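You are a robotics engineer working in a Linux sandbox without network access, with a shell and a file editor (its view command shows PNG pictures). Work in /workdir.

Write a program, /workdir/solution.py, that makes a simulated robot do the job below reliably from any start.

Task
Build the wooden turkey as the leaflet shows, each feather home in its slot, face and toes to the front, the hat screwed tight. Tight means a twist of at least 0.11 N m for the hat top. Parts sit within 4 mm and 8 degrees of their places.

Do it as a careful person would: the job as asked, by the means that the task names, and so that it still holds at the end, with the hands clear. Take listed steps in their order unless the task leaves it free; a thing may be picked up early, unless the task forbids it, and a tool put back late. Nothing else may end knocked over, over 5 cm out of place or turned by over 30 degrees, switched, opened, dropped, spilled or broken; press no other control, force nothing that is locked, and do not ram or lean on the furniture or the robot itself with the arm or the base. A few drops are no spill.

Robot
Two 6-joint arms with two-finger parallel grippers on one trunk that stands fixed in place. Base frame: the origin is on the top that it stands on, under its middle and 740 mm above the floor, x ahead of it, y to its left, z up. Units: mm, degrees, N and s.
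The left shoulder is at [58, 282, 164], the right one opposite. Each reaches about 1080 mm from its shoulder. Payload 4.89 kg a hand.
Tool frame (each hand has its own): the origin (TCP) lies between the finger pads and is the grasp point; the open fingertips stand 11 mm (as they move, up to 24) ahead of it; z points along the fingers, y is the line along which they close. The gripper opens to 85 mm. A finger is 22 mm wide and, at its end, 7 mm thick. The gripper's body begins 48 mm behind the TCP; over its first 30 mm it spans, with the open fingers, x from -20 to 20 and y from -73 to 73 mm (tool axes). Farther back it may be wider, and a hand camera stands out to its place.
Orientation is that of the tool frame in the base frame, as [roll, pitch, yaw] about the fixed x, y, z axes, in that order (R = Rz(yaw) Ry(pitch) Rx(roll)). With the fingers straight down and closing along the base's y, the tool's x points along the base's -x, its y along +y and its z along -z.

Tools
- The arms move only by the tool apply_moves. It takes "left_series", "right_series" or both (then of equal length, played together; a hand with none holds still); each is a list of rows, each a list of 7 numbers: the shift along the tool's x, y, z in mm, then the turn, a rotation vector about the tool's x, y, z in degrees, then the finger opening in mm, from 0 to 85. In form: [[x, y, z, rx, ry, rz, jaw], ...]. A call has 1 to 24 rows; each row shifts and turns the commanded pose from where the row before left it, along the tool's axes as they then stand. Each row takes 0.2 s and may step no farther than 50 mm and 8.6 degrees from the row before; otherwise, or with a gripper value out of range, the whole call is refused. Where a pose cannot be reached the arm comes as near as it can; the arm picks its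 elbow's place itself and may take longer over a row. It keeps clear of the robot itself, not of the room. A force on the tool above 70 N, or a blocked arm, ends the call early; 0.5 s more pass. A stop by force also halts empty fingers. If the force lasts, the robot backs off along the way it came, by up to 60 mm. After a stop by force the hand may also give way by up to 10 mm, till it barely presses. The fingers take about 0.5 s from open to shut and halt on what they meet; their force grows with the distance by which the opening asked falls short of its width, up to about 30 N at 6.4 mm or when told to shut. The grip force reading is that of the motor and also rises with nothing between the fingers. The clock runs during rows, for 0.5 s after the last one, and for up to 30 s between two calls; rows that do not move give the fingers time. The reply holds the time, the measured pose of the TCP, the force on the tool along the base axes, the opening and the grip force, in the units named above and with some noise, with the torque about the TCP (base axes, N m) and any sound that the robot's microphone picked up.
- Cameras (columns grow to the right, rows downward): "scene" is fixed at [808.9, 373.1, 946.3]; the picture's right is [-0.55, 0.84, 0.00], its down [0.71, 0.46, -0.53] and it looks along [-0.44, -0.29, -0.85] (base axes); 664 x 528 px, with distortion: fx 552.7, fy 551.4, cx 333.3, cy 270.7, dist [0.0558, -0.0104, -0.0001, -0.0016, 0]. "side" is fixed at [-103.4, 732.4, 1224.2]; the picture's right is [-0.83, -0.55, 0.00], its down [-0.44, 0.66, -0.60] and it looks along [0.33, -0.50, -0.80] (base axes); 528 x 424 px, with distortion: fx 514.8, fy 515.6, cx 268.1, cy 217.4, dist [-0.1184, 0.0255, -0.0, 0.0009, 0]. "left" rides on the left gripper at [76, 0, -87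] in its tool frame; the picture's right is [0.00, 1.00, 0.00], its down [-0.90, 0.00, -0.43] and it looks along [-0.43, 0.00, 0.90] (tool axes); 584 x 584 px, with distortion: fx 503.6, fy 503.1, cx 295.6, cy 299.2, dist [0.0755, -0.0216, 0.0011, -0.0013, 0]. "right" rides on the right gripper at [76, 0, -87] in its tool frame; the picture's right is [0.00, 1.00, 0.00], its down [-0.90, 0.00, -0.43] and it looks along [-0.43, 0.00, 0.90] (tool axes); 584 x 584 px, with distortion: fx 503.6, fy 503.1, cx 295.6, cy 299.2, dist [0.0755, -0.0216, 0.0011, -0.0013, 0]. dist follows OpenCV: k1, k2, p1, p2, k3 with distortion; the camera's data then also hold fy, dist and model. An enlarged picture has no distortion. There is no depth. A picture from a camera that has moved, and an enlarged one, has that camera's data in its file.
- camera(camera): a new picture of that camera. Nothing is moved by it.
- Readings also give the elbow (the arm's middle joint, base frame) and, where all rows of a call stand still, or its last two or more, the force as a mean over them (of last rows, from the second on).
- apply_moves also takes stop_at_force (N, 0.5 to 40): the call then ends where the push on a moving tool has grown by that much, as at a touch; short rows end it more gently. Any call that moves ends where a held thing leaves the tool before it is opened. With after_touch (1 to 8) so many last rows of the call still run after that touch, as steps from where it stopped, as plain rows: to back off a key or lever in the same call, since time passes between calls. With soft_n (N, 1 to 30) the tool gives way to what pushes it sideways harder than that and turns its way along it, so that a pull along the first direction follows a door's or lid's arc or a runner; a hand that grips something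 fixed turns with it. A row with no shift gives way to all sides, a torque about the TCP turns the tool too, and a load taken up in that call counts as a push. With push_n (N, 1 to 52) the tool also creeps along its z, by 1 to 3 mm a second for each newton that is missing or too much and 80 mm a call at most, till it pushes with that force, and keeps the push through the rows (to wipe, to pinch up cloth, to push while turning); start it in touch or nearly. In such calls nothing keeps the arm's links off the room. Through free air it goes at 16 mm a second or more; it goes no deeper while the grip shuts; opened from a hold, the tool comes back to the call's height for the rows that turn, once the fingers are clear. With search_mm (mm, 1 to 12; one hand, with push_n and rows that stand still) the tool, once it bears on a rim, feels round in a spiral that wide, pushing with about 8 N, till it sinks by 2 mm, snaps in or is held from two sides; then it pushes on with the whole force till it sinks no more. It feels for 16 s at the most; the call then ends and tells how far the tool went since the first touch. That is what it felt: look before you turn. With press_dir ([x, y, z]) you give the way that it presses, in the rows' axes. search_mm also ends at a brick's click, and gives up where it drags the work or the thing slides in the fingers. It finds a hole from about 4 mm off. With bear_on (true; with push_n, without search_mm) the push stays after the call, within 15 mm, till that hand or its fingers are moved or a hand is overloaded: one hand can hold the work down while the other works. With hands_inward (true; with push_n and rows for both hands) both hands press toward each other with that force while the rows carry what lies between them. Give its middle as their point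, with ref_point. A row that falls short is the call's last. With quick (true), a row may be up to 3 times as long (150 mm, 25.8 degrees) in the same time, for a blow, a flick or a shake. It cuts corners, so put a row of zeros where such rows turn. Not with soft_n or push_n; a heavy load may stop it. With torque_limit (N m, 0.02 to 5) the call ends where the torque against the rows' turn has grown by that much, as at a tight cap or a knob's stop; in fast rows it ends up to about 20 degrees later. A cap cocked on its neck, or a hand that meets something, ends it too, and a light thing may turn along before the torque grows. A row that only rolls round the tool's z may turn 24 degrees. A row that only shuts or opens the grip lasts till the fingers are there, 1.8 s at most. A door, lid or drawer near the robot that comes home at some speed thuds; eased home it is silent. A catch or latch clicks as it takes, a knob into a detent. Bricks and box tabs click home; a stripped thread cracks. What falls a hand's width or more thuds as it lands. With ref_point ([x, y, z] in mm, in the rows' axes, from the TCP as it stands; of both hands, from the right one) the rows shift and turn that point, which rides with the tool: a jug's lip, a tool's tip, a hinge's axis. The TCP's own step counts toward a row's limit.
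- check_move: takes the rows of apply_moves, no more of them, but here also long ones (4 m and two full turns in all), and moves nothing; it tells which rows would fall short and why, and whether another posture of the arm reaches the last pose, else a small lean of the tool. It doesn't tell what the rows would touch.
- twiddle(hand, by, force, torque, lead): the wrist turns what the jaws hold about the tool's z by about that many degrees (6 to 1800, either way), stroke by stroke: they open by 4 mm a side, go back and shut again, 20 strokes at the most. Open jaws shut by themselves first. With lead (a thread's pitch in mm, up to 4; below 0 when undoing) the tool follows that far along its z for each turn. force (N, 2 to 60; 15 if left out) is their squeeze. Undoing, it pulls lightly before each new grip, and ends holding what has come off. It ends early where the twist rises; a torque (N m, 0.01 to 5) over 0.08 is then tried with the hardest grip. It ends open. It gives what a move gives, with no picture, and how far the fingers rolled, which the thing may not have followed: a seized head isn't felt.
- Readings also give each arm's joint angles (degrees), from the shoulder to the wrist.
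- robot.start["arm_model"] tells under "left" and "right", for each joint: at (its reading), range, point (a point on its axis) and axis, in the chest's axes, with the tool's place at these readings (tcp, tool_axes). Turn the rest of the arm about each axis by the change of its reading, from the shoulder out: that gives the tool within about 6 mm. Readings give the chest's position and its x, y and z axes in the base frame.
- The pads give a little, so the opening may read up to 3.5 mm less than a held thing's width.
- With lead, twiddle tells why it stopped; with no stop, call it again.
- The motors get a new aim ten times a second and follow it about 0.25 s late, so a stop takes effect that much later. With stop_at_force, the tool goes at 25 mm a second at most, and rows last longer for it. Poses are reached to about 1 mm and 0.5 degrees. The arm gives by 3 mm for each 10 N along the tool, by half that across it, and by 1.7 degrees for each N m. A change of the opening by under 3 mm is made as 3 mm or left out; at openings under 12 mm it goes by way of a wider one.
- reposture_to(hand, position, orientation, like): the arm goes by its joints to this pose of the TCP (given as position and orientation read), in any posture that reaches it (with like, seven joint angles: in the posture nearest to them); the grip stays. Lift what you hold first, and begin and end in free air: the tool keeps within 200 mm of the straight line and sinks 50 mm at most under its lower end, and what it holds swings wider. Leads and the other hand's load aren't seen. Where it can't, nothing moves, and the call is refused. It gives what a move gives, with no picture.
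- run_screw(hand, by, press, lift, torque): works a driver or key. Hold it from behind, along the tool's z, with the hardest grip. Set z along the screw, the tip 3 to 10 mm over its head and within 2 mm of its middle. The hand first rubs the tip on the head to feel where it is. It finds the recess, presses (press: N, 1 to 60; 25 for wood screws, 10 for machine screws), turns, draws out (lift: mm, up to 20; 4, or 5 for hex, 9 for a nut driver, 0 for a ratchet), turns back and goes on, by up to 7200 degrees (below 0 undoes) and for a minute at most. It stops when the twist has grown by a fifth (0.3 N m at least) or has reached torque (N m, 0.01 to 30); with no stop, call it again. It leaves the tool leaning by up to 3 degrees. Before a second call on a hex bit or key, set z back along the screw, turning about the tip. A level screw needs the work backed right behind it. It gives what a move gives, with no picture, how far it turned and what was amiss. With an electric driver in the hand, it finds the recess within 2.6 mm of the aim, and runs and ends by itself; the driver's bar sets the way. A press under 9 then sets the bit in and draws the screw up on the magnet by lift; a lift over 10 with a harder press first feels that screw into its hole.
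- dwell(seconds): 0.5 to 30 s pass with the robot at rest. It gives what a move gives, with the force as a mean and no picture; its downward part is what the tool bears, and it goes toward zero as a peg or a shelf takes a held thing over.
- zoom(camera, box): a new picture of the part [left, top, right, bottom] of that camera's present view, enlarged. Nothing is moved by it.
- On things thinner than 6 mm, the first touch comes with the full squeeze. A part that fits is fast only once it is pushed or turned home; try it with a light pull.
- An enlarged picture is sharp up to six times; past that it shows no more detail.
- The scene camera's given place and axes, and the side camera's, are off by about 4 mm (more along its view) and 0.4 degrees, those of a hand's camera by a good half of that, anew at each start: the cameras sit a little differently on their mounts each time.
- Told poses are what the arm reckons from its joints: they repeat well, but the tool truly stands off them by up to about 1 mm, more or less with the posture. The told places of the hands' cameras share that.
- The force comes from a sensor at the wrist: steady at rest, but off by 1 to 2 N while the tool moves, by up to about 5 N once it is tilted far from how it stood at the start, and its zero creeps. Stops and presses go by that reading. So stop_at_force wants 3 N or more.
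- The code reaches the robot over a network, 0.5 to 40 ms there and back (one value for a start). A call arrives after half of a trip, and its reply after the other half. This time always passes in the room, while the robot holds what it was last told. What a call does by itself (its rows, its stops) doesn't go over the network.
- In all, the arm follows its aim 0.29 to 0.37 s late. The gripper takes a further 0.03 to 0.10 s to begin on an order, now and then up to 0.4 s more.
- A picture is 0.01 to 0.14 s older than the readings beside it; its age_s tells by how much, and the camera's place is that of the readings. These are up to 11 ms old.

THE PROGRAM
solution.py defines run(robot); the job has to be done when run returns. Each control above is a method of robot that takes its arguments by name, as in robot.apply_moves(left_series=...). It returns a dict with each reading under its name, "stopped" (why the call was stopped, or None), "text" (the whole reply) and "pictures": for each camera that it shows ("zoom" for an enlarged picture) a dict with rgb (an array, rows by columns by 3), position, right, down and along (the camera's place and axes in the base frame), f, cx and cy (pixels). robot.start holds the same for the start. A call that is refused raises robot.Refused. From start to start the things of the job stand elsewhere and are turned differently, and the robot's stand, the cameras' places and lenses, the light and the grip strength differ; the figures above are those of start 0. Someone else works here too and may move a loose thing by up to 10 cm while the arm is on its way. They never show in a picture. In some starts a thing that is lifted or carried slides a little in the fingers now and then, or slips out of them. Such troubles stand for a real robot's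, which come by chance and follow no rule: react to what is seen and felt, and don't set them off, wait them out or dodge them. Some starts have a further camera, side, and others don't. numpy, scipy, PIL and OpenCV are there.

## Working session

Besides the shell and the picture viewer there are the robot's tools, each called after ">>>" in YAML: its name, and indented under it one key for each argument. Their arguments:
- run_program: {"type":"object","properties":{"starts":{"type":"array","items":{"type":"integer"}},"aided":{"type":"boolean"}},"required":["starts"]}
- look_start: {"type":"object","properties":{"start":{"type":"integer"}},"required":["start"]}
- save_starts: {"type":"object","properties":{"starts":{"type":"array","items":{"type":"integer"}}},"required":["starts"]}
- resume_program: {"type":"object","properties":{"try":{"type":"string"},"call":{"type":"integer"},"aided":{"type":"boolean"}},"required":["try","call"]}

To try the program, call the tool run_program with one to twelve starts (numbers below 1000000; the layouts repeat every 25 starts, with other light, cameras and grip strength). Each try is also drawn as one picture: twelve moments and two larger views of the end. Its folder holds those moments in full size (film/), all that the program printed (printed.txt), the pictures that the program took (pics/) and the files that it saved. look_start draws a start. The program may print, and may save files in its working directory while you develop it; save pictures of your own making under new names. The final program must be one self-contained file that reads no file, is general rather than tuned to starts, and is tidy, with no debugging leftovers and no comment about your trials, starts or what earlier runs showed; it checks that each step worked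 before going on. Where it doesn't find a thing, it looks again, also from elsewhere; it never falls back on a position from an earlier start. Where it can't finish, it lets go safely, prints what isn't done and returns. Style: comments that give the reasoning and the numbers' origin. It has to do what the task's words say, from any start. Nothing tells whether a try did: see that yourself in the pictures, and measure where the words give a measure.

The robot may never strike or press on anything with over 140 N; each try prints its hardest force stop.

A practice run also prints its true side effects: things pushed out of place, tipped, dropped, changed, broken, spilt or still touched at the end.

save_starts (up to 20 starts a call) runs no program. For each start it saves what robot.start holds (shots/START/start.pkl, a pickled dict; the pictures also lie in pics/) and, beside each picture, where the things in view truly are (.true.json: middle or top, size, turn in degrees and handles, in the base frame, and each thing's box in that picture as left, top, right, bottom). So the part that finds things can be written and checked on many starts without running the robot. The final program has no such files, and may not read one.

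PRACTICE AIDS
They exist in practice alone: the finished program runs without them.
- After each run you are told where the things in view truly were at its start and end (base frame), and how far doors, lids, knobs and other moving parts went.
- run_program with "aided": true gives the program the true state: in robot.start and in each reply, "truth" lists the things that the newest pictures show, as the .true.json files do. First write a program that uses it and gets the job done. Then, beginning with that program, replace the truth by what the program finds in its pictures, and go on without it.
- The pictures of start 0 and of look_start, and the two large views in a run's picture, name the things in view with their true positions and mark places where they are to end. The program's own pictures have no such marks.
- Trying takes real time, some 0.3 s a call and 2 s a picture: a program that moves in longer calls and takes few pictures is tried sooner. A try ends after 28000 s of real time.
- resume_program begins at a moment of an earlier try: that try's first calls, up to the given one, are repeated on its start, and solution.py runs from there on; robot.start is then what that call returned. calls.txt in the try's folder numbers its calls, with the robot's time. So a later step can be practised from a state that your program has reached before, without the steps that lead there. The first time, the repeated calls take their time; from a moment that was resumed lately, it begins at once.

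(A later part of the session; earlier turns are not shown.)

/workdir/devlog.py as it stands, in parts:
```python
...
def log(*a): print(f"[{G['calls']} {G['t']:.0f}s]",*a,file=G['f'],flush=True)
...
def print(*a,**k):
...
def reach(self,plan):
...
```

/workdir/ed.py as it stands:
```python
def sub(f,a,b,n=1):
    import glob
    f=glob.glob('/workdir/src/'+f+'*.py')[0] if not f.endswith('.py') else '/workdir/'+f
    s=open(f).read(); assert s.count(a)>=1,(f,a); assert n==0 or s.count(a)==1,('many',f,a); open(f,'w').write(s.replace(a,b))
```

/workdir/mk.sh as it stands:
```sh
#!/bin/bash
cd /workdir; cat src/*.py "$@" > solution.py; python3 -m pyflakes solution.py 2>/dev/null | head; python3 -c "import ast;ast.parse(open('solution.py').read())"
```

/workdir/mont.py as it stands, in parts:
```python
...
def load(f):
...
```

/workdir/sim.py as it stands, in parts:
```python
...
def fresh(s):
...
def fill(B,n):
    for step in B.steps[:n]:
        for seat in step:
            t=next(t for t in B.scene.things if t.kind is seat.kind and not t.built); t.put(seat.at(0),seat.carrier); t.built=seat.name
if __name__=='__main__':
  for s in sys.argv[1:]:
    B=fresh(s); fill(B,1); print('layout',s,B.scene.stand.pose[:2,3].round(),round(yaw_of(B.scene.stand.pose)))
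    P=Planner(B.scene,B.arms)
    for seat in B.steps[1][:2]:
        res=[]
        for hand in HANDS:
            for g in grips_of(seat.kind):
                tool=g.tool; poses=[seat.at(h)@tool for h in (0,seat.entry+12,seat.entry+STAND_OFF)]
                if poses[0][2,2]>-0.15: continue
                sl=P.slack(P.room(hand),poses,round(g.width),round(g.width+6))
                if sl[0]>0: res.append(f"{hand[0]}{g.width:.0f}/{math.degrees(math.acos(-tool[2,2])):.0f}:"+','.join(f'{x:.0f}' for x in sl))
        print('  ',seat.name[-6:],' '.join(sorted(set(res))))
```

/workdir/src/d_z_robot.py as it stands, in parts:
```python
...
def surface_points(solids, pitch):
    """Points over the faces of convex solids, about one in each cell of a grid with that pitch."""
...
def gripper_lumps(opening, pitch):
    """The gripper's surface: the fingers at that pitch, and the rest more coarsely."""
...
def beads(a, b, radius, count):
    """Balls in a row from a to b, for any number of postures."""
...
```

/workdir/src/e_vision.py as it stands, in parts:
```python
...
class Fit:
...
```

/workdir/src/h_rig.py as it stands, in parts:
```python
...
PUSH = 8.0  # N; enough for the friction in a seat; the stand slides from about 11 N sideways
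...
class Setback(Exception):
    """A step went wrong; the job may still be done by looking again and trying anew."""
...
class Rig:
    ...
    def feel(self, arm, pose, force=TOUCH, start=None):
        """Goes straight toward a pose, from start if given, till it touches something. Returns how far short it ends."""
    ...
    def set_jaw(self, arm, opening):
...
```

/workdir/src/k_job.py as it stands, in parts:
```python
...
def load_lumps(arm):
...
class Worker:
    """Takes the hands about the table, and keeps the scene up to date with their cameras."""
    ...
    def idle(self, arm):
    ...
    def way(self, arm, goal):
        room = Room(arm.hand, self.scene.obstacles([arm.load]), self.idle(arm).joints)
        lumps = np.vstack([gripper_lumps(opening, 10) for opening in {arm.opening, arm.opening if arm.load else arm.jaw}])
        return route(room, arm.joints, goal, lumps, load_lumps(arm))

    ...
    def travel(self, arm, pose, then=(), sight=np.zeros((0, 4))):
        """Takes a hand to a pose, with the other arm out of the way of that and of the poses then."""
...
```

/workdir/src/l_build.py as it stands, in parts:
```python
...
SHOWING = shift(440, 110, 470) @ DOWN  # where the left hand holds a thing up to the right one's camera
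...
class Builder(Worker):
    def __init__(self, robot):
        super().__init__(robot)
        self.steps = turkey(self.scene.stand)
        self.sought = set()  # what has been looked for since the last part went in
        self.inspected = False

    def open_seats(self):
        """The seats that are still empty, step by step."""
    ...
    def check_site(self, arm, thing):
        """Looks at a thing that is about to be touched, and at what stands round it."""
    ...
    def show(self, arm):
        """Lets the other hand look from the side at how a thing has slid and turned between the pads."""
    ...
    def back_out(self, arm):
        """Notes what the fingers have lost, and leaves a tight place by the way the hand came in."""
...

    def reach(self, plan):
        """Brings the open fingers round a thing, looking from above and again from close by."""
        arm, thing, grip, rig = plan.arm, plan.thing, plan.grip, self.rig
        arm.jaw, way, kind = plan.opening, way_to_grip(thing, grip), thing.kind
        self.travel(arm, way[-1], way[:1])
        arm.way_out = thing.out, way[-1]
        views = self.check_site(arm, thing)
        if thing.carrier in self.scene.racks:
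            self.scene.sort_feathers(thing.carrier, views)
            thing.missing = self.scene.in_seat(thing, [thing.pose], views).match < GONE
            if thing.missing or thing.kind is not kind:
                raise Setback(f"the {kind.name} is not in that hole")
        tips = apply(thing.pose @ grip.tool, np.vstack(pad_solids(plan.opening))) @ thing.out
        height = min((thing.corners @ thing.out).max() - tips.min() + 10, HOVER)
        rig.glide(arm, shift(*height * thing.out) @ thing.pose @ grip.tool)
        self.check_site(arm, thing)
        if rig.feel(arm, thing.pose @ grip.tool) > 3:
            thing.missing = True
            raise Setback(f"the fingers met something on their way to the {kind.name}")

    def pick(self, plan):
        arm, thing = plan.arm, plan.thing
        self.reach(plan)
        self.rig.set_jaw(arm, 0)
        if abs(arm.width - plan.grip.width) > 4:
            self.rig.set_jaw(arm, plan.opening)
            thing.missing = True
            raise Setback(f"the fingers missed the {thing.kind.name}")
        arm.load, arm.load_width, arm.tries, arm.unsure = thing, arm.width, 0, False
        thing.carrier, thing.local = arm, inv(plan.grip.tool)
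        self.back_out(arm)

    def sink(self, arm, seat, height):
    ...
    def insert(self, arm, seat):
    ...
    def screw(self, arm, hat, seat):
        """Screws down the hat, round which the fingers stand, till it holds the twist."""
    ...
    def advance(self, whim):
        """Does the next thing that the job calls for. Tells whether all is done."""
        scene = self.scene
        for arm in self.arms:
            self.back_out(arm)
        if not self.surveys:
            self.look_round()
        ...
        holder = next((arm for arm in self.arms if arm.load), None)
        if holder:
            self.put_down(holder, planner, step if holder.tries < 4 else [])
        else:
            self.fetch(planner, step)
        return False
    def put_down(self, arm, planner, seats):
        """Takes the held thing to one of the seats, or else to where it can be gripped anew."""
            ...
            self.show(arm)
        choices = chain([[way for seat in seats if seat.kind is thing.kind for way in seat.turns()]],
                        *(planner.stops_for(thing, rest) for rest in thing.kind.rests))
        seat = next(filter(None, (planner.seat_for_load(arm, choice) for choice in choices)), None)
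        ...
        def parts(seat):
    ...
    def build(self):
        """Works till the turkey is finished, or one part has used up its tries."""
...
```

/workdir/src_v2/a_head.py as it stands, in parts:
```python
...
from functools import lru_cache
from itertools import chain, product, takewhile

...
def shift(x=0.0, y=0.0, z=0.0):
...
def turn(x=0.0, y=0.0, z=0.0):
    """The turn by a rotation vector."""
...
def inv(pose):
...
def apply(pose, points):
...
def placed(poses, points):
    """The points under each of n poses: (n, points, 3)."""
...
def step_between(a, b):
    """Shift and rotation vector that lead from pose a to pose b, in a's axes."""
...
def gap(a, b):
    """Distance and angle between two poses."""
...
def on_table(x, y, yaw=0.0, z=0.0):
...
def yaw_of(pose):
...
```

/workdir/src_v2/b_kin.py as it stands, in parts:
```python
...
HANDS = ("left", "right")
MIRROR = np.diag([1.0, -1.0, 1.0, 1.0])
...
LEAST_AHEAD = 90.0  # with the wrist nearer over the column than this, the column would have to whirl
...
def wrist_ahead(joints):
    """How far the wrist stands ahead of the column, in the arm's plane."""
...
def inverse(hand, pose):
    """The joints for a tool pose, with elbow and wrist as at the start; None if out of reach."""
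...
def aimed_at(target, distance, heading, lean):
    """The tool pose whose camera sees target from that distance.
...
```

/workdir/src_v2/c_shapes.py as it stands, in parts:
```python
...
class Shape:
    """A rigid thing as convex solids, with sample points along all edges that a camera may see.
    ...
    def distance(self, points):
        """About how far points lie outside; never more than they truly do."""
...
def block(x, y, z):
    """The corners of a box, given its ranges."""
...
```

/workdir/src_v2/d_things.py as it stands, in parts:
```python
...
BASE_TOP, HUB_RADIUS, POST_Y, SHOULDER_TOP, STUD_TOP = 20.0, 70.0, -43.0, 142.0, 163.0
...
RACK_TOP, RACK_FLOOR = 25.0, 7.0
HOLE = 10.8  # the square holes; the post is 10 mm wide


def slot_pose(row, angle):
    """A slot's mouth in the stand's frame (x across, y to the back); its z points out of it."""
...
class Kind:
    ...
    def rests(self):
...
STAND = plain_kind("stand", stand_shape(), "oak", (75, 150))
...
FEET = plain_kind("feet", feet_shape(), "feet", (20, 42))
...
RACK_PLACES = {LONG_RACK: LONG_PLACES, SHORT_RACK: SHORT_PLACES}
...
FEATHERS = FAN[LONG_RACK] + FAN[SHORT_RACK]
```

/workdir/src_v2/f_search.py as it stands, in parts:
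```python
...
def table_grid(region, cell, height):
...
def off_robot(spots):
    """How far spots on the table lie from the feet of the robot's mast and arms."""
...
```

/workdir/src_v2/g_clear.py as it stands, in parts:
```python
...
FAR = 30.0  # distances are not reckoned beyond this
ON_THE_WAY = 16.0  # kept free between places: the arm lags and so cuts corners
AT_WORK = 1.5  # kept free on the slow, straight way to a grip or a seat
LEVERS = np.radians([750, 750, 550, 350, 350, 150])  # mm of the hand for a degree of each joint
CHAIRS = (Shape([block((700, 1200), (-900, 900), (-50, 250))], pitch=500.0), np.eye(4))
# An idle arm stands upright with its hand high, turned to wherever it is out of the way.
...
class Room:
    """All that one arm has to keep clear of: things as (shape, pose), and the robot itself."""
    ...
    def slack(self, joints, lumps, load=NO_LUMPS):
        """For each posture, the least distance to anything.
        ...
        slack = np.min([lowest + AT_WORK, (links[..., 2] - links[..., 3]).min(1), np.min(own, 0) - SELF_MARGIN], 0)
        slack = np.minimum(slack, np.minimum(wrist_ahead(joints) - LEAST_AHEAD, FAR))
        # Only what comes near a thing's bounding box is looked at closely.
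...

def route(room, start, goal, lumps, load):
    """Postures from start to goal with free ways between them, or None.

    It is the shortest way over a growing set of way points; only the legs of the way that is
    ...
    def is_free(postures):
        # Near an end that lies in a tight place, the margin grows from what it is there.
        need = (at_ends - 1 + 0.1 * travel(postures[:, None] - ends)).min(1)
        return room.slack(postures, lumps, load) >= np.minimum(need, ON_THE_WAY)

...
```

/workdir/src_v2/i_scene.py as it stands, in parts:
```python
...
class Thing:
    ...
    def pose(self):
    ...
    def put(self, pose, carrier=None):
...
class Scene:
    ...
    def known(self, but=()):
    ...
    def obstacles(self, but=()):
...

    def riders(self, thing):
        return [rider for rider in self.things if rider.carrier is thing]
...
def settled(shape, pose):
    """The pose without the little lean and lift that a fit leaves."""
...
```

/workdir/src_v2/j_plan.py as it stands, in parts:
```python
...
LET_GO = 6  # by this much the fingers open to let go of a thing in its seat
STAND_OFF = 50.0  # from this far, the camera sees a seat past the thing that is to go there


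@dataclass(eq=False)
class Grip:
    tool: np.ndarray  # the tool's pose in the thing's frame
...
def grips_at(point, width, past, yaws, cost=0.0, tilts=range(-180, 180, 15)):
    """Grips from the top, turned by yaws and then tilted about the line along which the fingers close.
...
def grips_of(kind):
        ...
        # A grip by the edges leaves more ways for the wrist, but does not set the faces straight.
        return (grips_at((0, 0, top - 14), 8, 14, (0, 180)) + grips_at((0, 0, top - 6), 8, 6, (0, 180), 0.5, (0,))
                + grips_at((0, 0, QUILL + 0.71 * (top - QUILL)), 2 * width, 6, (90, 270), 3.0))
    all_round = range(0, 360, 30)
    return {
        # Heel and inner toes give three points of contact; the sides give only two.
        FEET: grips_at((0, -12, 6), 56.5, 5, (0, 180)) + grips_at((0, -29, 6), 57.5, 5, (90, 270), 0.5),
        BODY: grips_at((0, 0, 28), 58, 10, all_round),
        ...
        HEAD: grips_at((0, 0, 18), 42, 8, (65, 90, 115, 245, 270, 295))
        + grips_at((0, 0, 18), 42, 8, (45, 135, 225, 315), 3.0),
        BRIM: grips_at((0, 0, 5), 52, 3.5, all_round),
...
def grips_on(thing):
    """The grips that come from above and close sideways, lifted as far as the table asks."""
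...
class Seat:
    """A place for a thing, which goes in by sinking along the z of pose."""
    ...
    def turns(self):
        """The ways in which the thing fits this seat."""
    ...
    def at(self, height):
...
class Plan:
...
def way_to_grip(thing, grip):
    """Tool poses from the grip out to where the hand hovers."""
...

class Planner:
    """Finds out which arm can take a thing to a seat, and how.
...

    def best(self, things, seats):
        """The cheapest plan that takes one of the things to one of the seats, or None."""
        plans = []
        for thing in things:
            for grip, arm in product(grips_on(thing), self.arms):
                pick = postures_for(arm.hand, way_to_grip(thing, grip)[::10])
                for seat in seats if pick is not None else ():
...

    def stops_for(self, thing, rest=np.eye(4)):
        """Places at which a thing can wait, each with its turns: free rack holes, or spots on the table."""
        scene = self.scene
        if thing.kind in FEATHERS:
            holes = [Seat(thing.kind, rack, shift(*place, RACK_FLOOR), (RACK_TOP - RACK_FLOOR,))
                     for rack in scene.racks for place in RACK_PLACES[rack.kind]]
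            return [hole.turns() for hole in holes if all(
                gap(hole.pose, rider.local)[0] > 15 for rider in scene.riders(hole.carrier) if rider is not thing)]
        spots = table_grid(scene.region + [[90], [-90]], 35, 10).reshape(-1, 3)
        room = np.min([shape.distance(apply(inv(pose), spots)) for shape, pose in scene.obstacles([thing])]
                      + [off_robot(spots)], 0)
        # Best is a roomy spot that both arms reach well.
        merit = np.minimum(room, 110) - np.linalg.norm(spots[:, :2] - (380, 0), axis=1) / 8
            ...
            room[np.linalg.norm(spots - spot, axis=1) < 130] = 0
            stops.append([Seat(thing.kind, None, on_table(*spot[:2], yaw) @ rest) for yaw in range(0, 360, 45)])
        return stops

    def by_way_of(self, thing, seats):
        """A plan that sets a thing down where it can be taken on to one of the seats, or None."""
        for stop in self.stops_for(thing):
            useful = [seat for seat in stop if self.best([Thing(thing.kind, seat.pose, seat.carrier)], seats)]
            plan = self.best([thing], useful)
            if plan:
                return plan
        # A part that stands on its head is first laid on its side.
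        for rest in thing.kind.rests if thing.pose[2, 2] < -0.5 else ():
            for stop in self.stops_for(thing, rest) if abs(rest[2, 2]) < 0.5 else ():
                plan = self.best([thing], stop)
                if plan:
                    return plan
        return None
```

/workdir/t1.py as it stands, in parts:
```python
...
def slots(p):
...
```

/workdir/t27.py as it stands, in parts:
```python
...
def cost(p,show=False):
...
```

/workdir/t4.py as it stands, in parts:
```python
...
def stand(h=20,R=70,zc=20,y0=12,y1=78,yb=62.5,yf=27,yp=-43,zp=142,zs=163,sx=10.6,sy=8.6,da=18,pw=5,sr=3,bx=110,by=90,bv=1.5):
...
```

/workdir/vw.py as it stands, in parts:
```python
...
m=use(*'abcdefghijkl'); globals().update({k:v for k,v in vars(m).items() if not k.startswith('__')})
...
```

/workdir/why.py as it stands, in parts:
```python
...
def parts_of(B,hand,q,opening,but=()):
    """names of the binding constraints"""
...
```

```bash
cd /workdir && cat > t45.py <<'EOF'
from sim import *
from collections import Counter
import why
B=fresh(0); fill(B,1); sc=B.scene
for t in sc.loose:
    if t is not sc.stand and t not in sc.cards: t.put(shift(0,2000,0))
rng=np.random.default_rng(1)
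CH=(Shape([block((880, 1200), (-900, 900), (-50, 250))], pitch=500.0), np.eye(4)); m.CHAIRS=CH; why.CHAIRS=CH
for yaw0 in (-90,90,180,0):
  print('yaw',yaw0)
  for x in (165,200,240,300,370,440,505):
    row=''
    for y in (-130,-90,-45,0,45,90,130):
        sc.stand.put(on_table(x,y,yaw0+rng.uniform(-12,12)))
        sc.cards[0].put(on_table(540,y+290,0)); sc.cards[1].put(on_table(490,y-350,0))
        P=Planner(sc,B.arms); cell=''
        for seat in B.steps[1][:2]:
            best='.'
            for g in sorted(grips_of(seat.kind),key=lambda g:g.cost):
                if g.cost>6: break
                for hand in HANDS:
                  for st in seat.turns()[:1]:
                    poses=[st.at(h)@g.tool for h in (0,12,22,34,72)]
                    if poses[0][2,2]>-0.15: continue
                    sl=P.slack(P.room(hand),poses,round(g.width),round(g.width+6))
                    if sl[:4].min()>=1.5:
                        c=('F' if g.width==8 else 'E'); c=c if sl[4]>1.5 else c.lower()
                        if '.eEfF'.index(c)>'.eEfF'.index(best): best=c
                if best=='F': break
            cell+=best
        row+=cell+' '
    print(' ',x,row)
EOF
time python3 t45.py
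```

```text
yaw -90
  165 F. FF Ff FF FF fF .F 
  200 F. Ff FF FF FF fF .F 
  240 Fe Ff FF FF FF fF .F 
  300 FE FF FF FF FF FF FF 
  370 FF FF FF FF FF FF FF 
  440 FF FF FF FF FF FF FF 
  505 FE FF FE FE FE FE FF 
yaw 90
  165 EE EE FF FF Ff EE EE 
  200 EF fF FF FF FF Ff Fe 
  240 EF fF FF FF FF FE F. 
  300 EF fF FF FF FF FF FE 
  370 FF FF FF FF FF FF FF 
  440 FF FF FF FF FF FF FF 
  505 FF FF FF FF FF FF FF 
yaw 180
  165 FF FF FE F. F. FE FE 
  200 FF FF F. F. F. FE FF 
  240 FF FF FF F. Fe FF FF 
  300 FF FF FF Ff FE FF FF 
  370 FF FF FF FF FF FF FF 
  440 FF FF FF FF FF FF FF 
  505 FF FF FF FF fF FF FF 
yaw 0
  165 FF EF .F .F .F FF FF 
  200 EF EF .F .F fF fF FF 
  240 FF FF EF .F FF FF FF 
  300 fF FF EF EF EF FF EF 
  370 FF FF FF FF FF FF FF 
  440 FF FF FF FF FF FF FF 
  505 FF Ff Ff Ff FF Ff FF 
real	0m52.911s
user	0m53.210s
sys	0m0.107s
```

```bash
cd /workdir && grep -l "left the tool" runs/*/log.txt runs/*/printed.txt 2>/dev/null; for f in $(grep -l "left the tool" runs/*/log.txt); do echo == $f; grep -B6 -A6 "left the tool" $f | cut -c1-190; done; for d in runs/02[1-5]*; do echo $d $(tail -1 $d/printed.txt | cut -c1-100); done
```

```text
runs/022_start2/log.txt
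runs/022_start4/log.txt
runs/022_start6/log.txt
runs/022_start2/printed.txt
runs/022_start4/printed.txt
runs/022_start6/printed.txt
== runs/022_start2/log.txt
[588 797s]   in seat brim 0.67 n184 [ 0.5 -0.3 -0.4 -0.1  0.1 -0. ]
[588 797s] PICK hat right (462,-464,0;26) for hat grip cost 0.0 w 32 open 52 cpu 94
[591 808s]   follow hat True 0.64 n108 s0.49 [-1.5  2.4  0. ]
[593 810s]   follow hat True 0.57 n116 s0.46 [ 0.4 -0.4  0. ]
[594 812s]   feel short 0.6 F [0.2 0.1 0.1]
[595 813s]   jaw 0 -> 31.6 twist before 0.02
[596 816s]   ! apply_moves heard: thud | stopped in row 7 (right hand): the held thing left the tool
[596 816s] SAY Trying again: the right arm did not get through: stopped in row 7 (right hand): the held thing left the tool; the commanded pose is now the measured one.
[597 816s] LOOK FOR hat
[600 819s]  search hat 0.36 (441,-539,16;-119 up0.00) views 2
[600 819s]   follow hat True 0.38 n176 s0.33 [-18.2  -0.   -0. ]
[600 819s]   looked: missing False (440,-539,16;-120 up0.00)
[600 819s] SAY Trying again: there is no way yet to mount the hat.
[600 819s] SAY Trying again: there is no way yet to mount the hat.
== runs/022_start4/log.txt
[253 389s]   follow long rack True 0.70 n218 s0.57 [ 0.5 -0.  -0. ]
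[254 389s]   sight thing 0.49 n119 [-0.7  0.3  0.  -0.1  0.  -0.3] tip 0.9
[254 389s]   sight other 0.57 n277 [-0.3 -0.1  1.6  0.   0.2  0.1] tip 1.7
[256 392s]   feel short 19.4 F [-0.3 -0.4  0.5]
[256 392s]   sink None to 0: 17.7
[256 392s] SAY Trying again: the long orange feather did not go in.
[258 396s]   ! apply_moves heard: thud | stopped in row 12 (right hand): the held thing left the tool
[258 396s] SAY Trying again: the right arm did not get through: stopped in row 12 (right hand): the held thing left the tool; the commanded pose is now the measured one.
[258 396s] LOOK FOR long orange feather
[261 399s]  search long orange feather 0.19 (346,-174,4;-161 up0.00) views 2
[261 399s]   follow long orange feather False 0.02 n265 s0.00 [0. 0. 0.]
[261 399s]  search long orange feather 0.34 (276,-320,4;68 up0.00) views 2
[261 399s]   looked: missing False (276,-320,4;68 up0.00)
[261 399s] PICK long yellow feather left (314,77,8;-104) for long yellow feather in slot 3 grip cost 0.0 w 8 open 28 cpu 54
== runs/022_start6/log.txt
[325 405s]   in seat short blue feather 0.69 n107 [ 0.2 -0.1 -0.2  0.1  0.8  0. ]
[325 405s] PICK feet right (153,21,0;-120) for feet grip cost 2.3 w 56.5 open 76 cpu 39
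[327 409s]   follow feet True 0.79 n250 s0.66 [0.2 0.6 0. ]
[329 411s]   follow feet True 0.83 n257 s0.70 [ 0.1  0.1 -0.1]
[330 412s]   feel short 0.4 F [ 0.3  0.6 -2.2]
[331 414s]   jaw 0 -> 56.8 twist before 0.06
[332 416s]   ! apply_moves stopped in row 7 (right hand): the held thing left the tool
[332 416s] SAY Trying again: the right arm did not get through: stopped in row 7 (right hand): the held thing left the tool; the commanded pose is now the measured one.
[333 417s] LOOK FOR feet
[336 419s]  search feet 0.00  views 2
[336 419s]   follow feet False 0.01 n470 s0.00 [0. 0. 0.]
[336 419s]  search feet 0.00  views 2
[357 447s]  search feet 0.69 (201,105,-1;-98) views 10
[357 447s]   looked: missing False (201,105,0;-98)
runs/021_start0 [515] The turkey is built and its hat is tight.
runs/022_start2 [602] Not done: hat.
runs/022_start4 [296] Not done: long orange feather in slot 6, long yellow feather in slot 3, long yellow feather in
runs/022_start5 [201] Not done: long red feather in slot 1, long orange feather in slot 2, long orange feather in sl
runs/022_start6 [532] The turkey is built and its hat is tight.
runs/023_start0 step 29.1 [ 0.07 0. 0.1 -0. 0.1 0. ]
runs/024_start0 stop [ 0.3 -0.1 35.1 0. 0. 0. ]
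runs/025_start10 [400] Not done: feet, body, wings, collar, head, brim, hat.
runs/025_start4 [254] Not done: short purple feather in slot 6, short cream feather in slot 2, short cream feather i
runs/025_start5 [294] Not done: short purple feather in slot 1, feet, body, wings, collar, head, brim, hat.
runs/025_start7 [537] The turkey is built and its hat is tight.
runs/025_start8 [307] Not done: short purple feather in slot 6, feet, body, wings, collar, head, brim, hat.
runs/025_start9 [298] Not done: short purple feather in slot 1, short purple feather in slot 6, short cream feather
```

```bash
cd /workdir && cp -r src src_v3 && cat > /tmp/e.py <<'EOF'
from ed import sub
# routing
sub('g_','''CHAIRS = (Shape([block((700, 1200), (-900, 900), (-50, 250))], pitch=500.0), np.eye(4))''',
'''# Beyond the table's far edge stand chairs, whose backs come as near as x = 750 and as high as z = 285.
CHAIRS = (Shape([block((740, 1200), (-900, 900), (-50, 290))], pitch=500.0), np.eye(4))''')
sub('g_','''        slack = np.minimum(slack, np.minimum(wrist_ahead(joints) - LEAST_AHEAD, FAR))''',
'''        slack = np.minimum(slack, np.minimum(4 * (wrist_ahead(joints) - LEAST_AHEAD), FAR))''')
sub('g_','''ON_THE_WAY = 16.0  # kept free between places: the arm lags and so cuts corners''',
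'''ON_THE_WAY = (16.0, 6.0)  # kept free between places, as the arm lags; the less only where it must be''')
sub('g_','''def route(room, start, goal, lumps, load):
    """Postures from start to goal with free ways between them, or None.
''','''def route(room, start, goal, lumps, load, margin):
    """Postures from start to goal with ways between them that are free by the margin, or None.
''')
sub('g_','''        need = (at_ends - 1 + 0.1 * travel(postures[:, None] - ends)).min(1)
        return room.slack(postures, lumps, load) >= np.minimum(need, ON_THE_WAY)''',
'''        need = (at_ends - 1 + (margin / 50) ** 2 * travel(postures[:, None] - ends)).min(1)
        return room.slack(postures, lumps, load) >= np.minimum(need, margin)''')
sub('k_','''        return route(room, arm.joints, goal, lumps, load_lumps(arm))''',
'''        ways = (route(room, arm.joints, goal, lumps, load_lumps(arm), margin) for margin in ON_THE_WAY)
        return next((way for way in ways if way is not None), None)''')
# grips
sub('j_','''STAND_OFF = 50.0  # from this far, the camera sees a seat past the thing that is to go there
''','''STAND_OFF = 50.0  # from this far, the camera sees a seat past the thing that is to go there
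POOR = 3.0  # a grip that costs this much leaves the thing's pose in doubt, and is a last resort
ASTRIDE = 15  # with this opening the fingertips pass the post on both sides
ROOMY = 10.0  # a way with this much slack stays free whatever a later, closer look shows
''')
sub('j_','''2 * width, 6, (90, 270), 3.0))''','''2 * width, 6, (90, 270), POOR))''')
sub('j_','''        # Heel and inner toes give three points of contact; the sides give only two.
        FEET: grips_at((0, -12, 6), 56.5, 5, (0, 180)) + grips_at((0, -29, 6), 57.5, 5, (90, 270), 0.5),''',
'''        STAND: grips_at((0, 45, 75), 64, 12, (0, 180)),
        # Held by heel and inner toes, the feet cannot tip when they meet the post; held by their sides, they can.
        FEET: grips_at((0, -12, 6), 56.5, 5, (0, 180)) + grips_at((0, -7, 6), 55, 5, (90, 270), POOR),''')
sub('j_','''(45, 135, 225, 315), 3.0),''','''(45, 135, 225, 315), POOR),''')
sub('j_','''    def best(self, things, seats):
        """The cheapest plan that takes one of the things to one of the seats, or None."""
        plans = []
        for thing in things:
            for grip, arm in product(grips_on(thing), self.arms):
''','''    def best(self, things, seats, worst=math.inf):
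        """The cheapest plan that takes one of the things to one of the seats, with a grip under the worst cost."""
        plans = []
        for thing in things:
            for grip, arm in product([grip for grip in grips_on(thing) if grip.cost < worst], self.arms):
''')
sub('j_','''    def by_way_of(self, thing, seats):
        """A plan that sets a thing down where it can be taken on to one of the seats, or None."""
        for stop in self.stops_for(thing):
            useful = [seat for seat in stop if self.best([Thing(thing.kind, seat.pose, seat.carrier)], seats)]
            plan = self.best([thing], useful)
            if plan:
                return plan
        # A part that stands on its head is first laid on its side.
        for rest in thing.kind.rests if thing.pose[2, 2] < -0.5 else ():
            for stop in self.stops_for(thing, rest) if abs(rest[2, 2]) < 0.5 else ():
                plan = self.best([thing], stop)
                if plan:
                    return plan
        return None
''','''    def by_way_of(self, thing, seats, worst):
        """A plan that sets a thing upright where it can be taken on to one of the seats, or None."""
        for stop in self.stops_for(thing):
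            useful = [seat for seat in stop if self.best([Thing(thing.kind, seat.pose, seat.carrier)], seats, worst)]
            plan = self.best([thing], useful)
            if plan:
                return plan
        return None

    def out_of_corner(self, thing):
        """A plan that lays a fallen thing in the open, as nearly upright as one grip allows; or None."""
        for rest in sorted(thing.kind.rests, key=lambda rest: -rest[2, 2] + self.scene.dice.random() / 2):
            for stop in self.spots_for(thing, rest)[:3]:
                plan = self.best([thing], stop)
                if plan:
                    return plan
        return None

    def press_on(self, thing):
        """A plan that sets two fingertips on a part, one on each side of the post; or None."""
        grips = grips_at((0, 0, thing.kind.shape.high[2]), ASTRIDE, 0, range(0, 360, 90), tilts=(0, -40, 40))
        for grip, arm in sorted(product(grips, self.arms), key=lambda pair: pair[0].cost + self.luck(*pair)):
            if self.slack(self.room(arm.hand, thing), way_to_grip(thing, grip), ASTRIDE).min() >= AT_WORK:
                return Plan(arm, thing, grip, None, grip.cost, ASTRIDE)
        return None

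    def ease_of(self, pose, seats):
        """The slack, up to ROOMY, with which the hands get to all these slots if the stand is at pose."""
        ease = ROOMY
        for seat in seats:
            seat = replace(seat, carrier=Thing(STAND, pose))
            ways = [[seat.at(height) @ grip.tool for height in np.linspace(0, seat.entry + STAND_OFF + ROOMY, 4)]
                    for grip in grips_of(seat.kind) if grip.cost == SHORT_GRIP]
            ease = min(ease, max(self.slack(self.room(hand, seat.carrier.base, self.scene.stand), way, 14).min()
                                 for hand in HANDS for way in ways))
            if ease < AT_WORK:
                break
        return ease

    def slide_for(self, seats):
        """A plan that slides the stand the least way that gives the hands room at these slots.

        It is None if they have room as it is, or if no slide helps."""
        stand, scene = self.scene.stand, self.scene
        best, least = None, max(self.ease_of(stand.pose, seats) + 3, AT_WORK)
        rim = np.vstack([beads(a, b, 0, 12)[:, :3] for a, b in pairwise(STAND_RIM)])
        steps = np.arange(-90, 91, 15)
        for x, y, yaw in sorted(product(steps, steps, range(-48, 49, 12)), key=slide_cost):
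            if least > ROOMY:
                break
            way = np.array([shift(*share * np.array([x, y])) @ stand.pose @ turn(z=share * yaw) for share in (0.3, 0.6, 1)])
            points = placed(way, rim).reshape(-1, 3)
            if scene.room_at(points, [stand]).min() < 8 or np.any(points[:, :2] != np.clip(points[:, :2], *scene.region)):
                continue
            ease = self.ease_of(way[-1], seats)
            plan = self.best([stand], [Seat(STAND, None, way[-1])]) if ease >= min(least, ROOMY) else None
            if plan:
                best, least = plan, ease + 3
        return best
''')
sub('j_','''    def stops_for(self, thing, rest=np.eye(4)):
        """Places at which a thing can wait, each with its turns: free rack holes, or spots on the table."""
        scene = self.scene
        if thing.kind in FEATHERS:
            holes = [Seat(thing.kind, rack, shift(*place, RACK_FLOOR), (RACK_TOP - RACK_FLOOR,))
                     for rack in scene.racks for place in RACK_PLACES[rack.kind]]
            return [hole.turns() for hole in holes if all(
                gap(hole.pose, rider.local)[0] > 15 for rider in scene.riders(hole.carrier) if rider is not thing)]
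        spots = table_grid(scene.region + [[90], [-90]], 35, 10).reshape(-1, 3)
        room = np.min([shape.distance(apply(inv(pose), spots)) for shape, pose in scene.obstacles([thing])]
                      + [off_robot(spots)], 0)
''','''    def stops_for(self, thing):
        """Places at which a thing can wait upright, each with its turns: free rack holes, or spots on the table."""
        if thing.kind not in FEATHERS:
            return self.spots_for(thing, np.eye(4))
        holes = [Seat(thing.kind, rack, shift(*place, RACK_FLOOR), (RACK_TOP - RACK_FLOOR,))
                 for rack in self.scene.racks for place in RACK_PLACES[rack.kind]]
        return [hole.turns() for hole in holes if all(
            gap(hole.pose, rider.local)[0] > 15 for rider in self.scene.riders(hole.carrier) if rider is not thing)]

    def spots_for(self, thing, rest):
        """Free spots on the table for a thing that lies so, each with its turns."""
        spots = table_grid(self.scene.region + [[90], [-90]], 35, 10).reshape(-1, 3)
        room, centred = self.scene.room_at(spots, [thing]), shift(*-apply(rest, thing.kind.shape.middle)[:2]) @ rest
''')
sub('j_','''on_table(*spot[:2], yaw) @ rest) for yaw''','''on_table(*spot[:2], yaw) @ centred) for yaw''')
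sub('j_','''grips_at((0, 0, top - 6), 8, 6, (0, 180), 0.5, (0,))''','''grips_at((0, 0, top - 6), 8, 6, (0, 180), SHORT_GRIP, (0,))''')
sub('j_','''ASTRIDE = 15''','''SHORT_GRIP = 0.5  # the cost of a grip on only the last 12 mm of a feather
ASTRIDE = 15''')
sub('j_','''class Planner:''','''def slide_cost(slide):
    """A slide within 45 mm and 25 degrees, which leaves the stand about where it was, comes before all others."""
    shares = math.hypot(*slide[:2]) / 45, abs(slide[2]) / 25
    return max(*shares, 1), sum(shares)


class Planner:''')
sub('j_','''self.room(hand, seat.carrier.base, self.scene.stand)''','''self.room(hand, self.scene.stand)''')
sub('i_','''    def riders(self, thing):''','''    def room_at(self, points, but):
        """How far points near the table lie from the things on it and from the robot's feet."""
        return np.min([shape.distance(apply(inv(pose), points)) for shape, pose in self.obstacles(but)]
                      + [off_robot(points)], 0)

    def riders(self, thing):''')
sub('d_t','''def slot_pose(row, angle):''','''STAND_RIM = [(x, y, BASE_TOP / 2) for x, y in ((-110, -90), (110, -90), (110, 90), (-110, 90), (-110, -90))]


def slot_pose(row, angle):''')
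sub('d_t','''the post is 10 mm wide


STAND_RIM''','''the post is 10 mm wide
STAND_RIM''')
sub('a_','chain, product','chain, pairwise, product')
# builder
sub('l_','''        self.inspected = False
''','''        self.slides = 0  # how often the stand's place has been weighed up
        self.inspected = False
''')
sub('l_','''    def pick(self, plan):
        arm, thing = plan.arm, plan.thing
        self.reach(plan)
        self.rig.set_jaw(arm, 0)
        if abs(arm.width - plan.grip.width) > 4:
            self.rig.set_jaw(arm, plan.opening)
            thing.missing = True
            raise Setback(f"the fingers missed the {thing.kind.name}")
        arm.load, arm.load_width, arm.tries, arm.unsure = thing, arm.width, 0, False
        thing.carrier, thing.local = arm, inv(plan.grip.tool)
        self.back_out(arm)
''','''    def grasp(self, plan):
        self.reach(plan)
        self.rig.set_jaw(plan.arm, 0)
        if abs(plan.arm.width - plan.grip.width) > 4:
            self.rig.set_jaw(plan.arm, plan.opening)
            plan.thing.missing = True
            raise Setback(f"the fingers missed the {plan.thing.kind.name}")

    def pick(self, plan):
        arm, thing = plan.arm, plan.thing
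        self.grasp(plan)
        arm.load, arm.load_width, arm.tries, arm.unsure = thing, arm.width, 0, plan.grip.cost >= POOR
        thing.carrier, thing.local = arm, inv(plan.grip.tool)
        self.back_out(arm)

    def slide(self, plan):
        """Drags the stand over the table by its hub."""
        arm, stand = plan.arm, plan.thing
        self.grasp(plan)
        # It takes some 11 N; much more means that the stand has met something.
        self.rig.feel(arm, plan.seat.at(0) @ plan.grip.tool, 30)
        stand.put(settled(STAND.shape, arm.pose @ inv(plan.grip.tool)))
        stand.missing = True
        self.rig.set_jaw(arm, plan.opening)

    def press_down(self, plan):
        """Frees a part that hangs cocked on the post; the fingertips meet its high side first."""
        plan.thing.missing = True
        self.reach(plan, past=8)
''')
sub('l_','''    def reach(self, plan):
        """Brings the open fingers round a thing, looking from above and again from close by."""''','''    def reach(self, plan):
        """Brings the open fingers close above a thing, looking from higher up and again from there."""''')
sub('l_','''        self.check_site(arm, thing)
        if rig.feel(arm, thing.pose @ grip.tool) > 3:
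            thing.missing = True
            raise Setback(f"the fingers met something on their way to the {kind.name}")
''','''        self.check_site(arm, thing)

    def enclose(self, plan):
        """Brings the open fingers round a thing."""
        self.reach(plan)
        if self.rig.feel(plan.arm, plan.thing.pose @ plan.grip.tool) > 3:
            plan.thing.missing = True
            raise Setback(f"the fingers met something on their way to the {plan.thing.kind.name}")
''')
sub('l_','''    def grasp(self, plan):
        self.reach(plan)''','''    def grasp(self, plan):
        self.enclose(plan)''')
sub('l_','''        plan.thing.missing = True
        self.reach(plan, past=8)
''','''        self.reach(plan)
        plan.thing.missing = True
        self.rig.feel(plan.arm, shift(z=-10) @ plan.thing.pose @ plan.grip.tool, 2 * PUSH)
''')
sub('l_','''        if holder:
            self.put_down(holder, planner, step if holder.tries < 4 else [])
        else:''','''        slide = None
        if not (holder or scene.riders(scene.stand)) and self.slides < 3:
            # The short feathers leave no choice of grip, so the stand has to be placed for them.
            slide, self.slides = planner.slide_for(self.steps[1]), self.slides + 1
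        if holder:
            self.put_down(holder, planner, step if holder.tries < 4 else [])
        elif slide:
            self.slide(slide)
        else:''')
sub('l_','''        choices = chain([[way for seat in seats if seat.kind is thing.kind for way in seat.turns()]],
                        *(planner.stops_for(thing, rest) for rest in thing.kind.rests))''',
'''        choices = chain([seat.turns() for seat in seats if seat.kind is thing.kind], planner.stops_for(thing),
                        *(planner.spots_for(thing, rest) for rest in thing.kind.rests[1:]))''')
sub('l_','''        for seat in step:
            for hat in parts(seat) if seat.screwed else ():
                plan = planner.best([hat], [seat]) if hat.carrier else None
                if plan:
                    self.reach(plan)
                    return self.screw(plan.arm, hat, seat)
        plans = chain((planner.best(parts(seat), seat.turns()) for seat in step),
                      (planner.by_way_of(thing, seat.turns()) for seat in step for thing in parts(seat)))
        plan = next(filter(None, plans), None)
        if plan is None:
            raise Setback(f"there is no way yet to mount the {step[0].name}")
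        self.pick(plan)
        if plan.arm.load:
            self.insert(plan.arm, plan.seat)
''','''        def plans():
            for worst, seat in product((POOR, math.inf), step):
                yield planner.best(parts(seat), seat.turns(), worst)
                yield from (planner.by_way_of(thing, seat.turns(), worst) for thing in parts(seat))
            yield from (planner.out_of_corner(thing) for seat in step for thing in parts(seat) if not thing.carrier)

        for thing in parts(step[0]) if step[0].kind not in FEATHERS else ():
            if thing.carrier and step[0].screwed and (plan := planner.best([thing], step)):
                self.enclose(plan)
                return self.screw(plan.arm, thing, step[0])
            if thing.carrier and self.presses < 2 and (plan := planner.press_on(thing)):
                self.presses += 1
                return self.press_down(plan)
        plan = next(filter(None, plans()), None)
        if plan is None:
            for thing in parts(step[0]):
                thing.missing = True  # it may lie otherwise than it seemed
            raise Setback(f"there is no way yet to mount the {step[0].name}")
        self.presses = 0
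        self.pick(plan)
        if plan.arm.unsure:
            self.show(plan.arm)
        self.insert(plan.arm, plan.seat)
''')
sub('l_','''        self.inspected = False
''','''        self.presses = 0  # how often the part on the post has been pressed down
        self.inspected = False
''')
EOF
python3 /tmp/e.py; grep -n "FEATHERS\b" src/j_plan.py | head -3; cat dv.py | head -30; ./mk.sh devlog.py
```

```text
31:    if kind in FEATHERS:
254:        if thing.kind not in FEATHERS:
import pickle,glob,sys,os
from mont import mont
def L(f): return pickle.load(open(f,'rb'))
def use(*names):
    g={'__name__':'sol'}
    import types; m=types.ModuleType('sol'); sys.modules['sol']=m
    for n in names:
        for f in sorted(glob.glob(f'/workdir/src/{n}_*.py')): exec(compile(open(f).read(),f,'exec'),m.__dict__)
    return m
def draw(m,view,items,S=1,screens=()):
    import cv2,numpy as np
    im=cv2.resize(view.rgb,None,fx=S,fy=S,interpolation=cv2.INTER_CUBIC)
    im=(255*(im/255.)**0.75).astype(np.uint8)
    for shape,pose in items:
        t=m.visible_edges(view,shape,pose,screens,3000)
        for u in view.project(m.apply(pose,t.points))[0]: cv2.circle(im,tuple(np.round(((u+0.5)*S-0.5)*16).astype(int)),14,(0,255,0),-1,cv2.LINE_AA,4)
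    return im
```

```bash
cd /workdir && cat > sim2.py <<'EOF'
"""Kinematic walk through the whole job, without pictures."""
from sim import *
import builtins
def rand_layout(B,seed):
    r=np.random.default_rng(seed); sc=B.scene; U=r.uniform
    for t in sc.loose: t.local=None
    sx,sy=U(165,505),U(-130,150)
    gens=[(sc.stand,lambda:(sx,sy,r.choice([-90,-90,90,180,0])+U(-13,13))),
      (sc.racks[0],lambda:(U(260,450),sy+U(230,330),U(-125,-60))),(sc.racks[1],lambda:(U(210,380),sy-U(200,320),U(72,120))),
      (sc.cards[0],lambda:(U(410,565),sy+U(240,380),U(-10,10))),(sc.cards[1],lambda:(U(410,520),sy-U(250,430),U(-10,10)))]
    gens+=[(t,lambda:(U(-10,520),U(-480,480),U(-180,180))) for t in sc.parts.values()]
    for t,g in gens:
        pts=m.surface_points((t.kind.bulk or t.kind.shape).corners,15.)
        for k in range(3000):
            P=on_table(*g()); q=apply(P,pts)
            d=sc.room_at(q,[t]).min() if sc.known([t]) else 99
            if d>(25 if t not in sc.cards else 10) and (t not in sc.parts.values() or off_robot(q).min()>40): t.put(P); break
        else: return rand_layout(B,seed+100000)
def kinematic(B,log):
    rig=B.rig
    def follow(arm,poses,**k):
        for p in poses:
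            q=inverse(arm.hand,p)
            if q is not None: arm.joints=q
        arm.pose=poses[-1]; B.rows+=len(poses)
        arm.width=arm.jaw if arm.jaw>0 else B.w
    rig.follow=follow; rig.look=lambda *a,**k: None; B.rows=0
    def check_site(arm,thing): return [None]
    B.check_site=check_site; B.sight=lambda *a: None
    B.scene.sort_feathers=lambda *a: None; B.scene.in_seat=lambda t,s,v: Fit(s[0],1,100)
    def look_for(t): t.missing=False
    B.look_for=look_for; B.inspect=lambda: setattr(B,'inspected',True)
    def screw(arm,hat,seat): hat.built=seat.name; hat.missing=False; arm.jaw=arm.width=40
    B.screw=screw
    def sink(arm,seat,h): follow(arm,[seat.at(h)@inv(arm.load.local)]); return h
    B.sink=sink
    def show(arm):
        flip = np.eye(4) if arm.hand == "left" else MIRROR
        B.travel(arm, flip @ SHOWING @ flip); B.travel(B.idle(arm), flip @ aimed_at(apply(SHOWING, [0, 0, 40]), 300, 90, 70) @ flip); arm.unsure=False; log.append('show')
    B.show=show
    reach=B.reach
    def rch(plan):
        B.w=plan.grip.width; t=plan.thing
        if t.kind is STAND: s=step_between(t.pose,plan.seat.at(0)); log.append(f'slide({np.hypot(*s[:2]):.0f},{s[5]:.0f})')
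        elif plan.seat.name is None: log.append('relay:'+t.kind.name.replace(' feather',''))
        elif plan.grip.cost>=POOR: log.append('poor:'+plan.seat.name.replace(' feather in',''))
        reach(plan)
    B.reach=rch
    m.print=lambda s: log.append('!'+s[14:70])
def walk(s):
    B=fresh(s if s<13 else 0); log=[]
    if s>=13: rand_layout(B,s)
    st=B.scene.stand.pose; t0=time.time()
    kinematic(B,log); B.build(); left=[x.name for st_ in B.open_seats() for x in st_]
    from itertools import groupby
    print(s,f'({st[0,3]:.0f},{st[1,3]:.0f};{yaw_of(st):.0f})','OK' if not left else 'FAIL '+left[0],f'{time.time()-t0:.0f}s rows {B.rows}',' '.join(k+(f'x{n}' if (n:=len(list(g)))>1 else '') for k,g in groupby(log))[:330],flush=True)
    return B
if __name__=='__main__':
    from multiprocessing import Pool
    def w(s): walk(s)
    with Pool(2) as p: p.map(w,range(int(sys.argv[1]),int(sys.argv[2])),1)
EOF
export OMP_NUM_THREADS=1 OPENBLAS_NUM_THREADS=1; time python3 sim2.py 0 13
```

```text
1 (501,81;-170) OK 14s rows 1367 slide(47,36)
0 (246,83;-91) OK 14s rows 1450 slide(15,0)
2 (370,-87;13) OK 11s rows 1414 
3 (191,19;-90) OK 27s rows 1267 
5 (167,65;-92) OK 9s rows 1412 slide(21,0)
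6 (367,-0;96) FAIL long red feather in slot 1 250s rows 0 !there is no way yet to mount the long red feather in slox15
Still running in the background as job /tmp/bash_jobs.1000/44484118f505 (pid 6593).
```

```bash
cd /workdir && kill -- -$(cat /tmp/bash_jobs.1000/44484118f505/pid); cat /tmp/bash_jobs.1000/44484118f505/stdout | tail -3; cat > t46.py <<'EOF'
from sim2 import *
for s,run in ((6,'22_6'),(7,'25_7'),(8,'25_8'),(4,'25_4'),(9,'25_9'),(10,'25_10'),(5,'25_5')):
    n=sorted(int(f[-8:-4]) for f in glob.glob(RUN(run)+'/state*.pkl'))[1]
    st=L(f'{RUN(run)}/state{n:04d}.pkl'); F=L(f'v/found{s}.pkl')
    for name,local,c,b,miss in st['things']:
        if c is None and local is not None and name in F and gap(F[name],local)[0]>10: print(s,name,F[name][:2,3],local[:2,3],round(yaw_of(local)),miss); F[name]=local
    pickle.dump(F,open(f'v/found{s}.pkl','wb'))
EOF
python3 t46.py
```

```text
3 (191,19;-90) OK 27s rows 1267 
5 (167,65;-92) OK 9s rows 1412 slide(21,0)
6 (367,-0;96) FAIL long red feather in slot 1 250s rows 0 !there is no way yet to mount the long red feather in slox15
6 leaflet [ 95.26 625.67] [ 469.72 -431.21] 1 False
7 leaflet [814.92 189.92] [ 418.75 -226.84] 1 False
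7 hat [118.49 397.72] [ 176.27 -228.15] -11 False
8 leaflet [ 520.18 -239.97] [ 509.77 -347.82] -4 False
```

```bash
cd /workdir && sed -i 's/    kinematic(B,log); B.build()/    m.PATIENCE=3; kinematic(B,log); B.build()/' sim2.py && export OMP_NUM_THREADS=1 OPENBLAS_NUM_THREADS=1; time timeout 550 python3 sim2.py 4 13
```

```text
5 (167,65;-92) OK 12s rows 1412 slide(21,0)
6 (367,-0;96) OK 9s rows 1274 
7 (382,145;-95) OK 15s rows 1567 relay:long red show
8 (232,-34;-170) OK 9s rows 1376 
9 (268,79;-85) OK 9s rows 1339 slide(15,0)
10 (289,-29;-90) OK 9s rows 1308 
11 (298,121;-89) OK 11s rows 1299 slide(47,-24)
12 (401,-122;89) OK 10s rows 1416 relay:hat
real	9m10.009s
user	0m0.512s
sys	0m0.084s
```

```bash
cd /workdir && cat > t46.py <<'EOF'
from sim2 import *
for s in map(int,sys.argv[1:]):
    B=fresh(s if s<13 else 0)
    if s>=13: rand_layout(B,s)
    P=Planner(B.scene,B.arms); st=B.scene.stand
    print(s,'ease',P.ease_of(st.pose,B.steps[1]))
    for seat in B.steps[1][:2]:
        for hand in HANDS:
            for g in grips_of(seat.kind):
                if g.cost==SHORT_GRIP:
                    way=[seat.at(h)@g.tool for h in (0,82)]; q=[inverse(hand,p) for p in way]
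                    sl=P.slack(P.room(hand,st),way,14)
                    if q[0] is not None: print('  ',seat.name[-6:],hand,sl,[None if a is None else parts_of(B,hand,a,14,[st]) for a in q])
    rim = np.vstack([beads(a, b, 0, 12)[:, :3] for a, b in pairwise(STAND_RIM)]); pts=apply(st.pose,rim)
    print('  near',[(t.kind.name,round(d)) for t in B.scene.loose[1:] if (d:=(t.kind.bulk or t.kind.shape).distance(apply(inv(t.pose),pts)).min())<60], off_robot(pts).min())
EOF
python3 t46.py 4 11 1 0
```

```text
4 ease 7.172372794236836
   slot 1 left [30. 30.] [{}, {}]
   slot 1 left [30. 30.] [{}, {}]
   slot 1 right [30. 30.] [{}, {}]
   slot 6 left [ 7.17 12.06] [{}, {}]
   slot 6 left [ 7.17 21.  ] [{}, {}]
  near [('long rack', 25), ('short rack', 48), ('hat', 55)] 51.737581999147025
11 ease 6.278613085204782
   slot 1 left [ 3.32 13.2 ] [{}, {}]
   slot 1 left [ 6.28 13.2 ] [{}, {}]
   slot 1 right [3.32 -inf] [{}, None]
   slot 1 right [6.28 -inf] [{}, None]
   slot 6 left [30. 30.] [{}, {}]
   slot 6 left [30. 30.] [{}, {}]
   slot 6 right [30. 30.] [{}, {}]
   slot 6 right [30. 30.] [{}, {}]
  near [('long rack', 25), ('short rack', 22), ('feet', 39)] 149.11348708143467
1 ease -61.56630852874025
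   slot 1 left [-59.36 -77.72] [{'chairs[104, 16, -109]': -21, 'arm:chairs': -59}, {'chairs[104, 16, -109]': -78, 'arm:chairs': -62}]
   slot 1 left [-59.36 -61.57] [{'chairs[-59, -18, -129]': -3, 'arm:chairs': -59}, {'chairs[-59, -18, -129]': -58, 'arm:chairs': -62}]
   slot 6 left [30. 30.] [{}, {}]
   slot 6 left [30. 30.] [{}, {}]
   slot 6 right [30. 30.] [{}, {}]
   slot 6 right [30. 30.] [{}, {}]
  near [('long rack', 53), ('colour card', 59), ('leaflet', 59)] 334.3680355401519
0 ease -21.420005265549776
   slot 1 left [  6.19 -21.42] [{}, {'upper': -21}]
   slot 1 left [  6.19 -21.42] [{}, {'upper': -21}]
   slot 1 right [8.86 -inf] [{}, None]
   slot 1 right [ 30. -inf] [{}, None]
   slot 6 left [30. 30.] [{}, {}]
   slot 6 left [27.11 30.  ] [{}, {}]
   slot 6 right [30. 30.] [{}, {}]
   slot 6 right [27.11 30.  ] [{}, {}]
  near [('short rack', 46), ('feet', 50), ('wings', 44), ('hat', 33)] 92.05833813208758
```

```bash
cd /workdir && python3 - <<'EOF'
from ed import sub
sub('j_','''        ease = ROOMY
        for seat in seats:''','''        ease, gone = ROOMY, [self.scene.stand, *self.scene.riders(self.scene.racks[0])]
        for seat in seats:''')
sub('j_','''self.room(hand, self.scene.stand), way, 14).min()
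                                 for hand in HANDS for way in ways))''','''self.room(hand, *gone), way, 14).min() for hand in HANDS for way in ways))''')
EOF
cat > t47.py <<'EOF'
import faulthandler; faulthandler.dump_traceback_later(40,exit=True)
from sim2 import *
for s in sys.argv[1:]: walk(int(s))
EOF
python3 t47.py 11 4 2>&1 | cut -c1-150 | head -20
```

```text
11 (298,121;-89) OK 25s rows 1332 relay:short purple
Timeout (0:00:40)!
Thread 0x00007f228a2d8780 (most recent call first):
  File "/workdir/src/g_clear.py", line 71 in slack
  File "/workdir/src/g_clear.py", line 101 in is_free
  File "/workdir/src/g_clear.py", line 105 in <genexpr>
  File "/workdir/src/g_clear.py", line 105 in leg_is_free
  File "/workdir/src/g_clear.py", line 130 in route
  File "/workdir/src/k_job.py", line 31 in <genexpr>
  File "/workdir/src/k_job.py", line 32 in <genexpr>
  File "/workdir/src/k_job.py", line 32 in way
  File "/workdir/src/k_job.py", line 51 in park
  File "/workdir/src/k_job.py", line 70 in travel
  File "/workdir/src/l_build.py", line 135 in reach
  File "/workdir/sim2.py", line 47 in rch
  File "/workdir/src/l_build.py", line 150 in enclose
  File "/workdir/src/l_build.py", line 156 in grasp
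  File "/workdir/src/l_build.py", line 165 in pick
```

```bash
cd /workdir && pkill -f sim2.py; cat > t47.py <<'EOF'
from sim2 import *
w=Worker.way
def way(self,arm,goal):
    t=time.time(); r=w(self,arm,goal)
    if r is None:
        room=Room(arm.hand,self.scene.obstacles([arm.load]),self.idle(arm).joints)
        print('NOWAY',arm.hand,arm.joints.round(),goal.round(),'idle',self.idle(arm).joints.round(),room.slack(np.array([arm.joints,goal]),gripper_lumps(arm.opening,10),load_lumps(arm)),parts_of(self,arm.hand,arm.joints,arm.opening),parts_of(self,arm.hand,goal,arm.opening),f'{time.time()-t:.1f}s',sys._getframe(1).f_code.co_name,self.open_seats()[0][0].name,flush=True)
        way.n+=1
        if way.n>5: sys.exit()
    return r
way.n=0
Worker.way=way
for s in sys.argv[1:]: walk(int(s))
EOF
python3 t47.py 4 2>&1 | cut -c1-330 | head -20
```

```text
NOWAY right [-100.   -5.   55.   90.   90.    0.] [25. -5. 55. 90. 90.  0.] idle [61. 17. 82. 98. 90. 72.] [30. 30.] {} {} 4.4s park short purple feather in slot 1
NOWAY right [-100.   -5.   55.   90.   90.    0.] [ 25. -25.  75.  90.  90.   0.] idle [61. 17. 82. 98. 90. 72.] [30. 30.] {} {} 4.6s park short purple feather in slot 1
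NOWAY right [-100.   -5.   55.   90.   90.    0.] [50. -5. 55. 90. 90.  0.] idle [61. 17. 82. 98. 90. 72.] [30. 30.] {} {} 5.0s park short purple feather in slot 1
NOWAY right [-100.   -5.   55.   90.   90.    0.] [ 50. -25.  75.  90.  90.   0.] idle [61. 17. 82. 98. 90. 72.] [30. 30.] {} {} 4.8s park short purple feather in slot 1
NOWAY right [-100.   -5.   55.   90.   90.    0.] [75. -5. 55. 90. 90.  0.] idle [61. 17. 82. 98. 90. 72.] [30.   28.34] {} {} 5.0s park short purple feather in slot 1
NOWAY right [-100.   -5.   55.   90.   90.    0.] [ 75. -25.  75.  90.  90.   0.] idle [61. 17. 82. 98. 90. 72.] [30. 30.] {} {} 5.3s park short purple feather in slot 1
```

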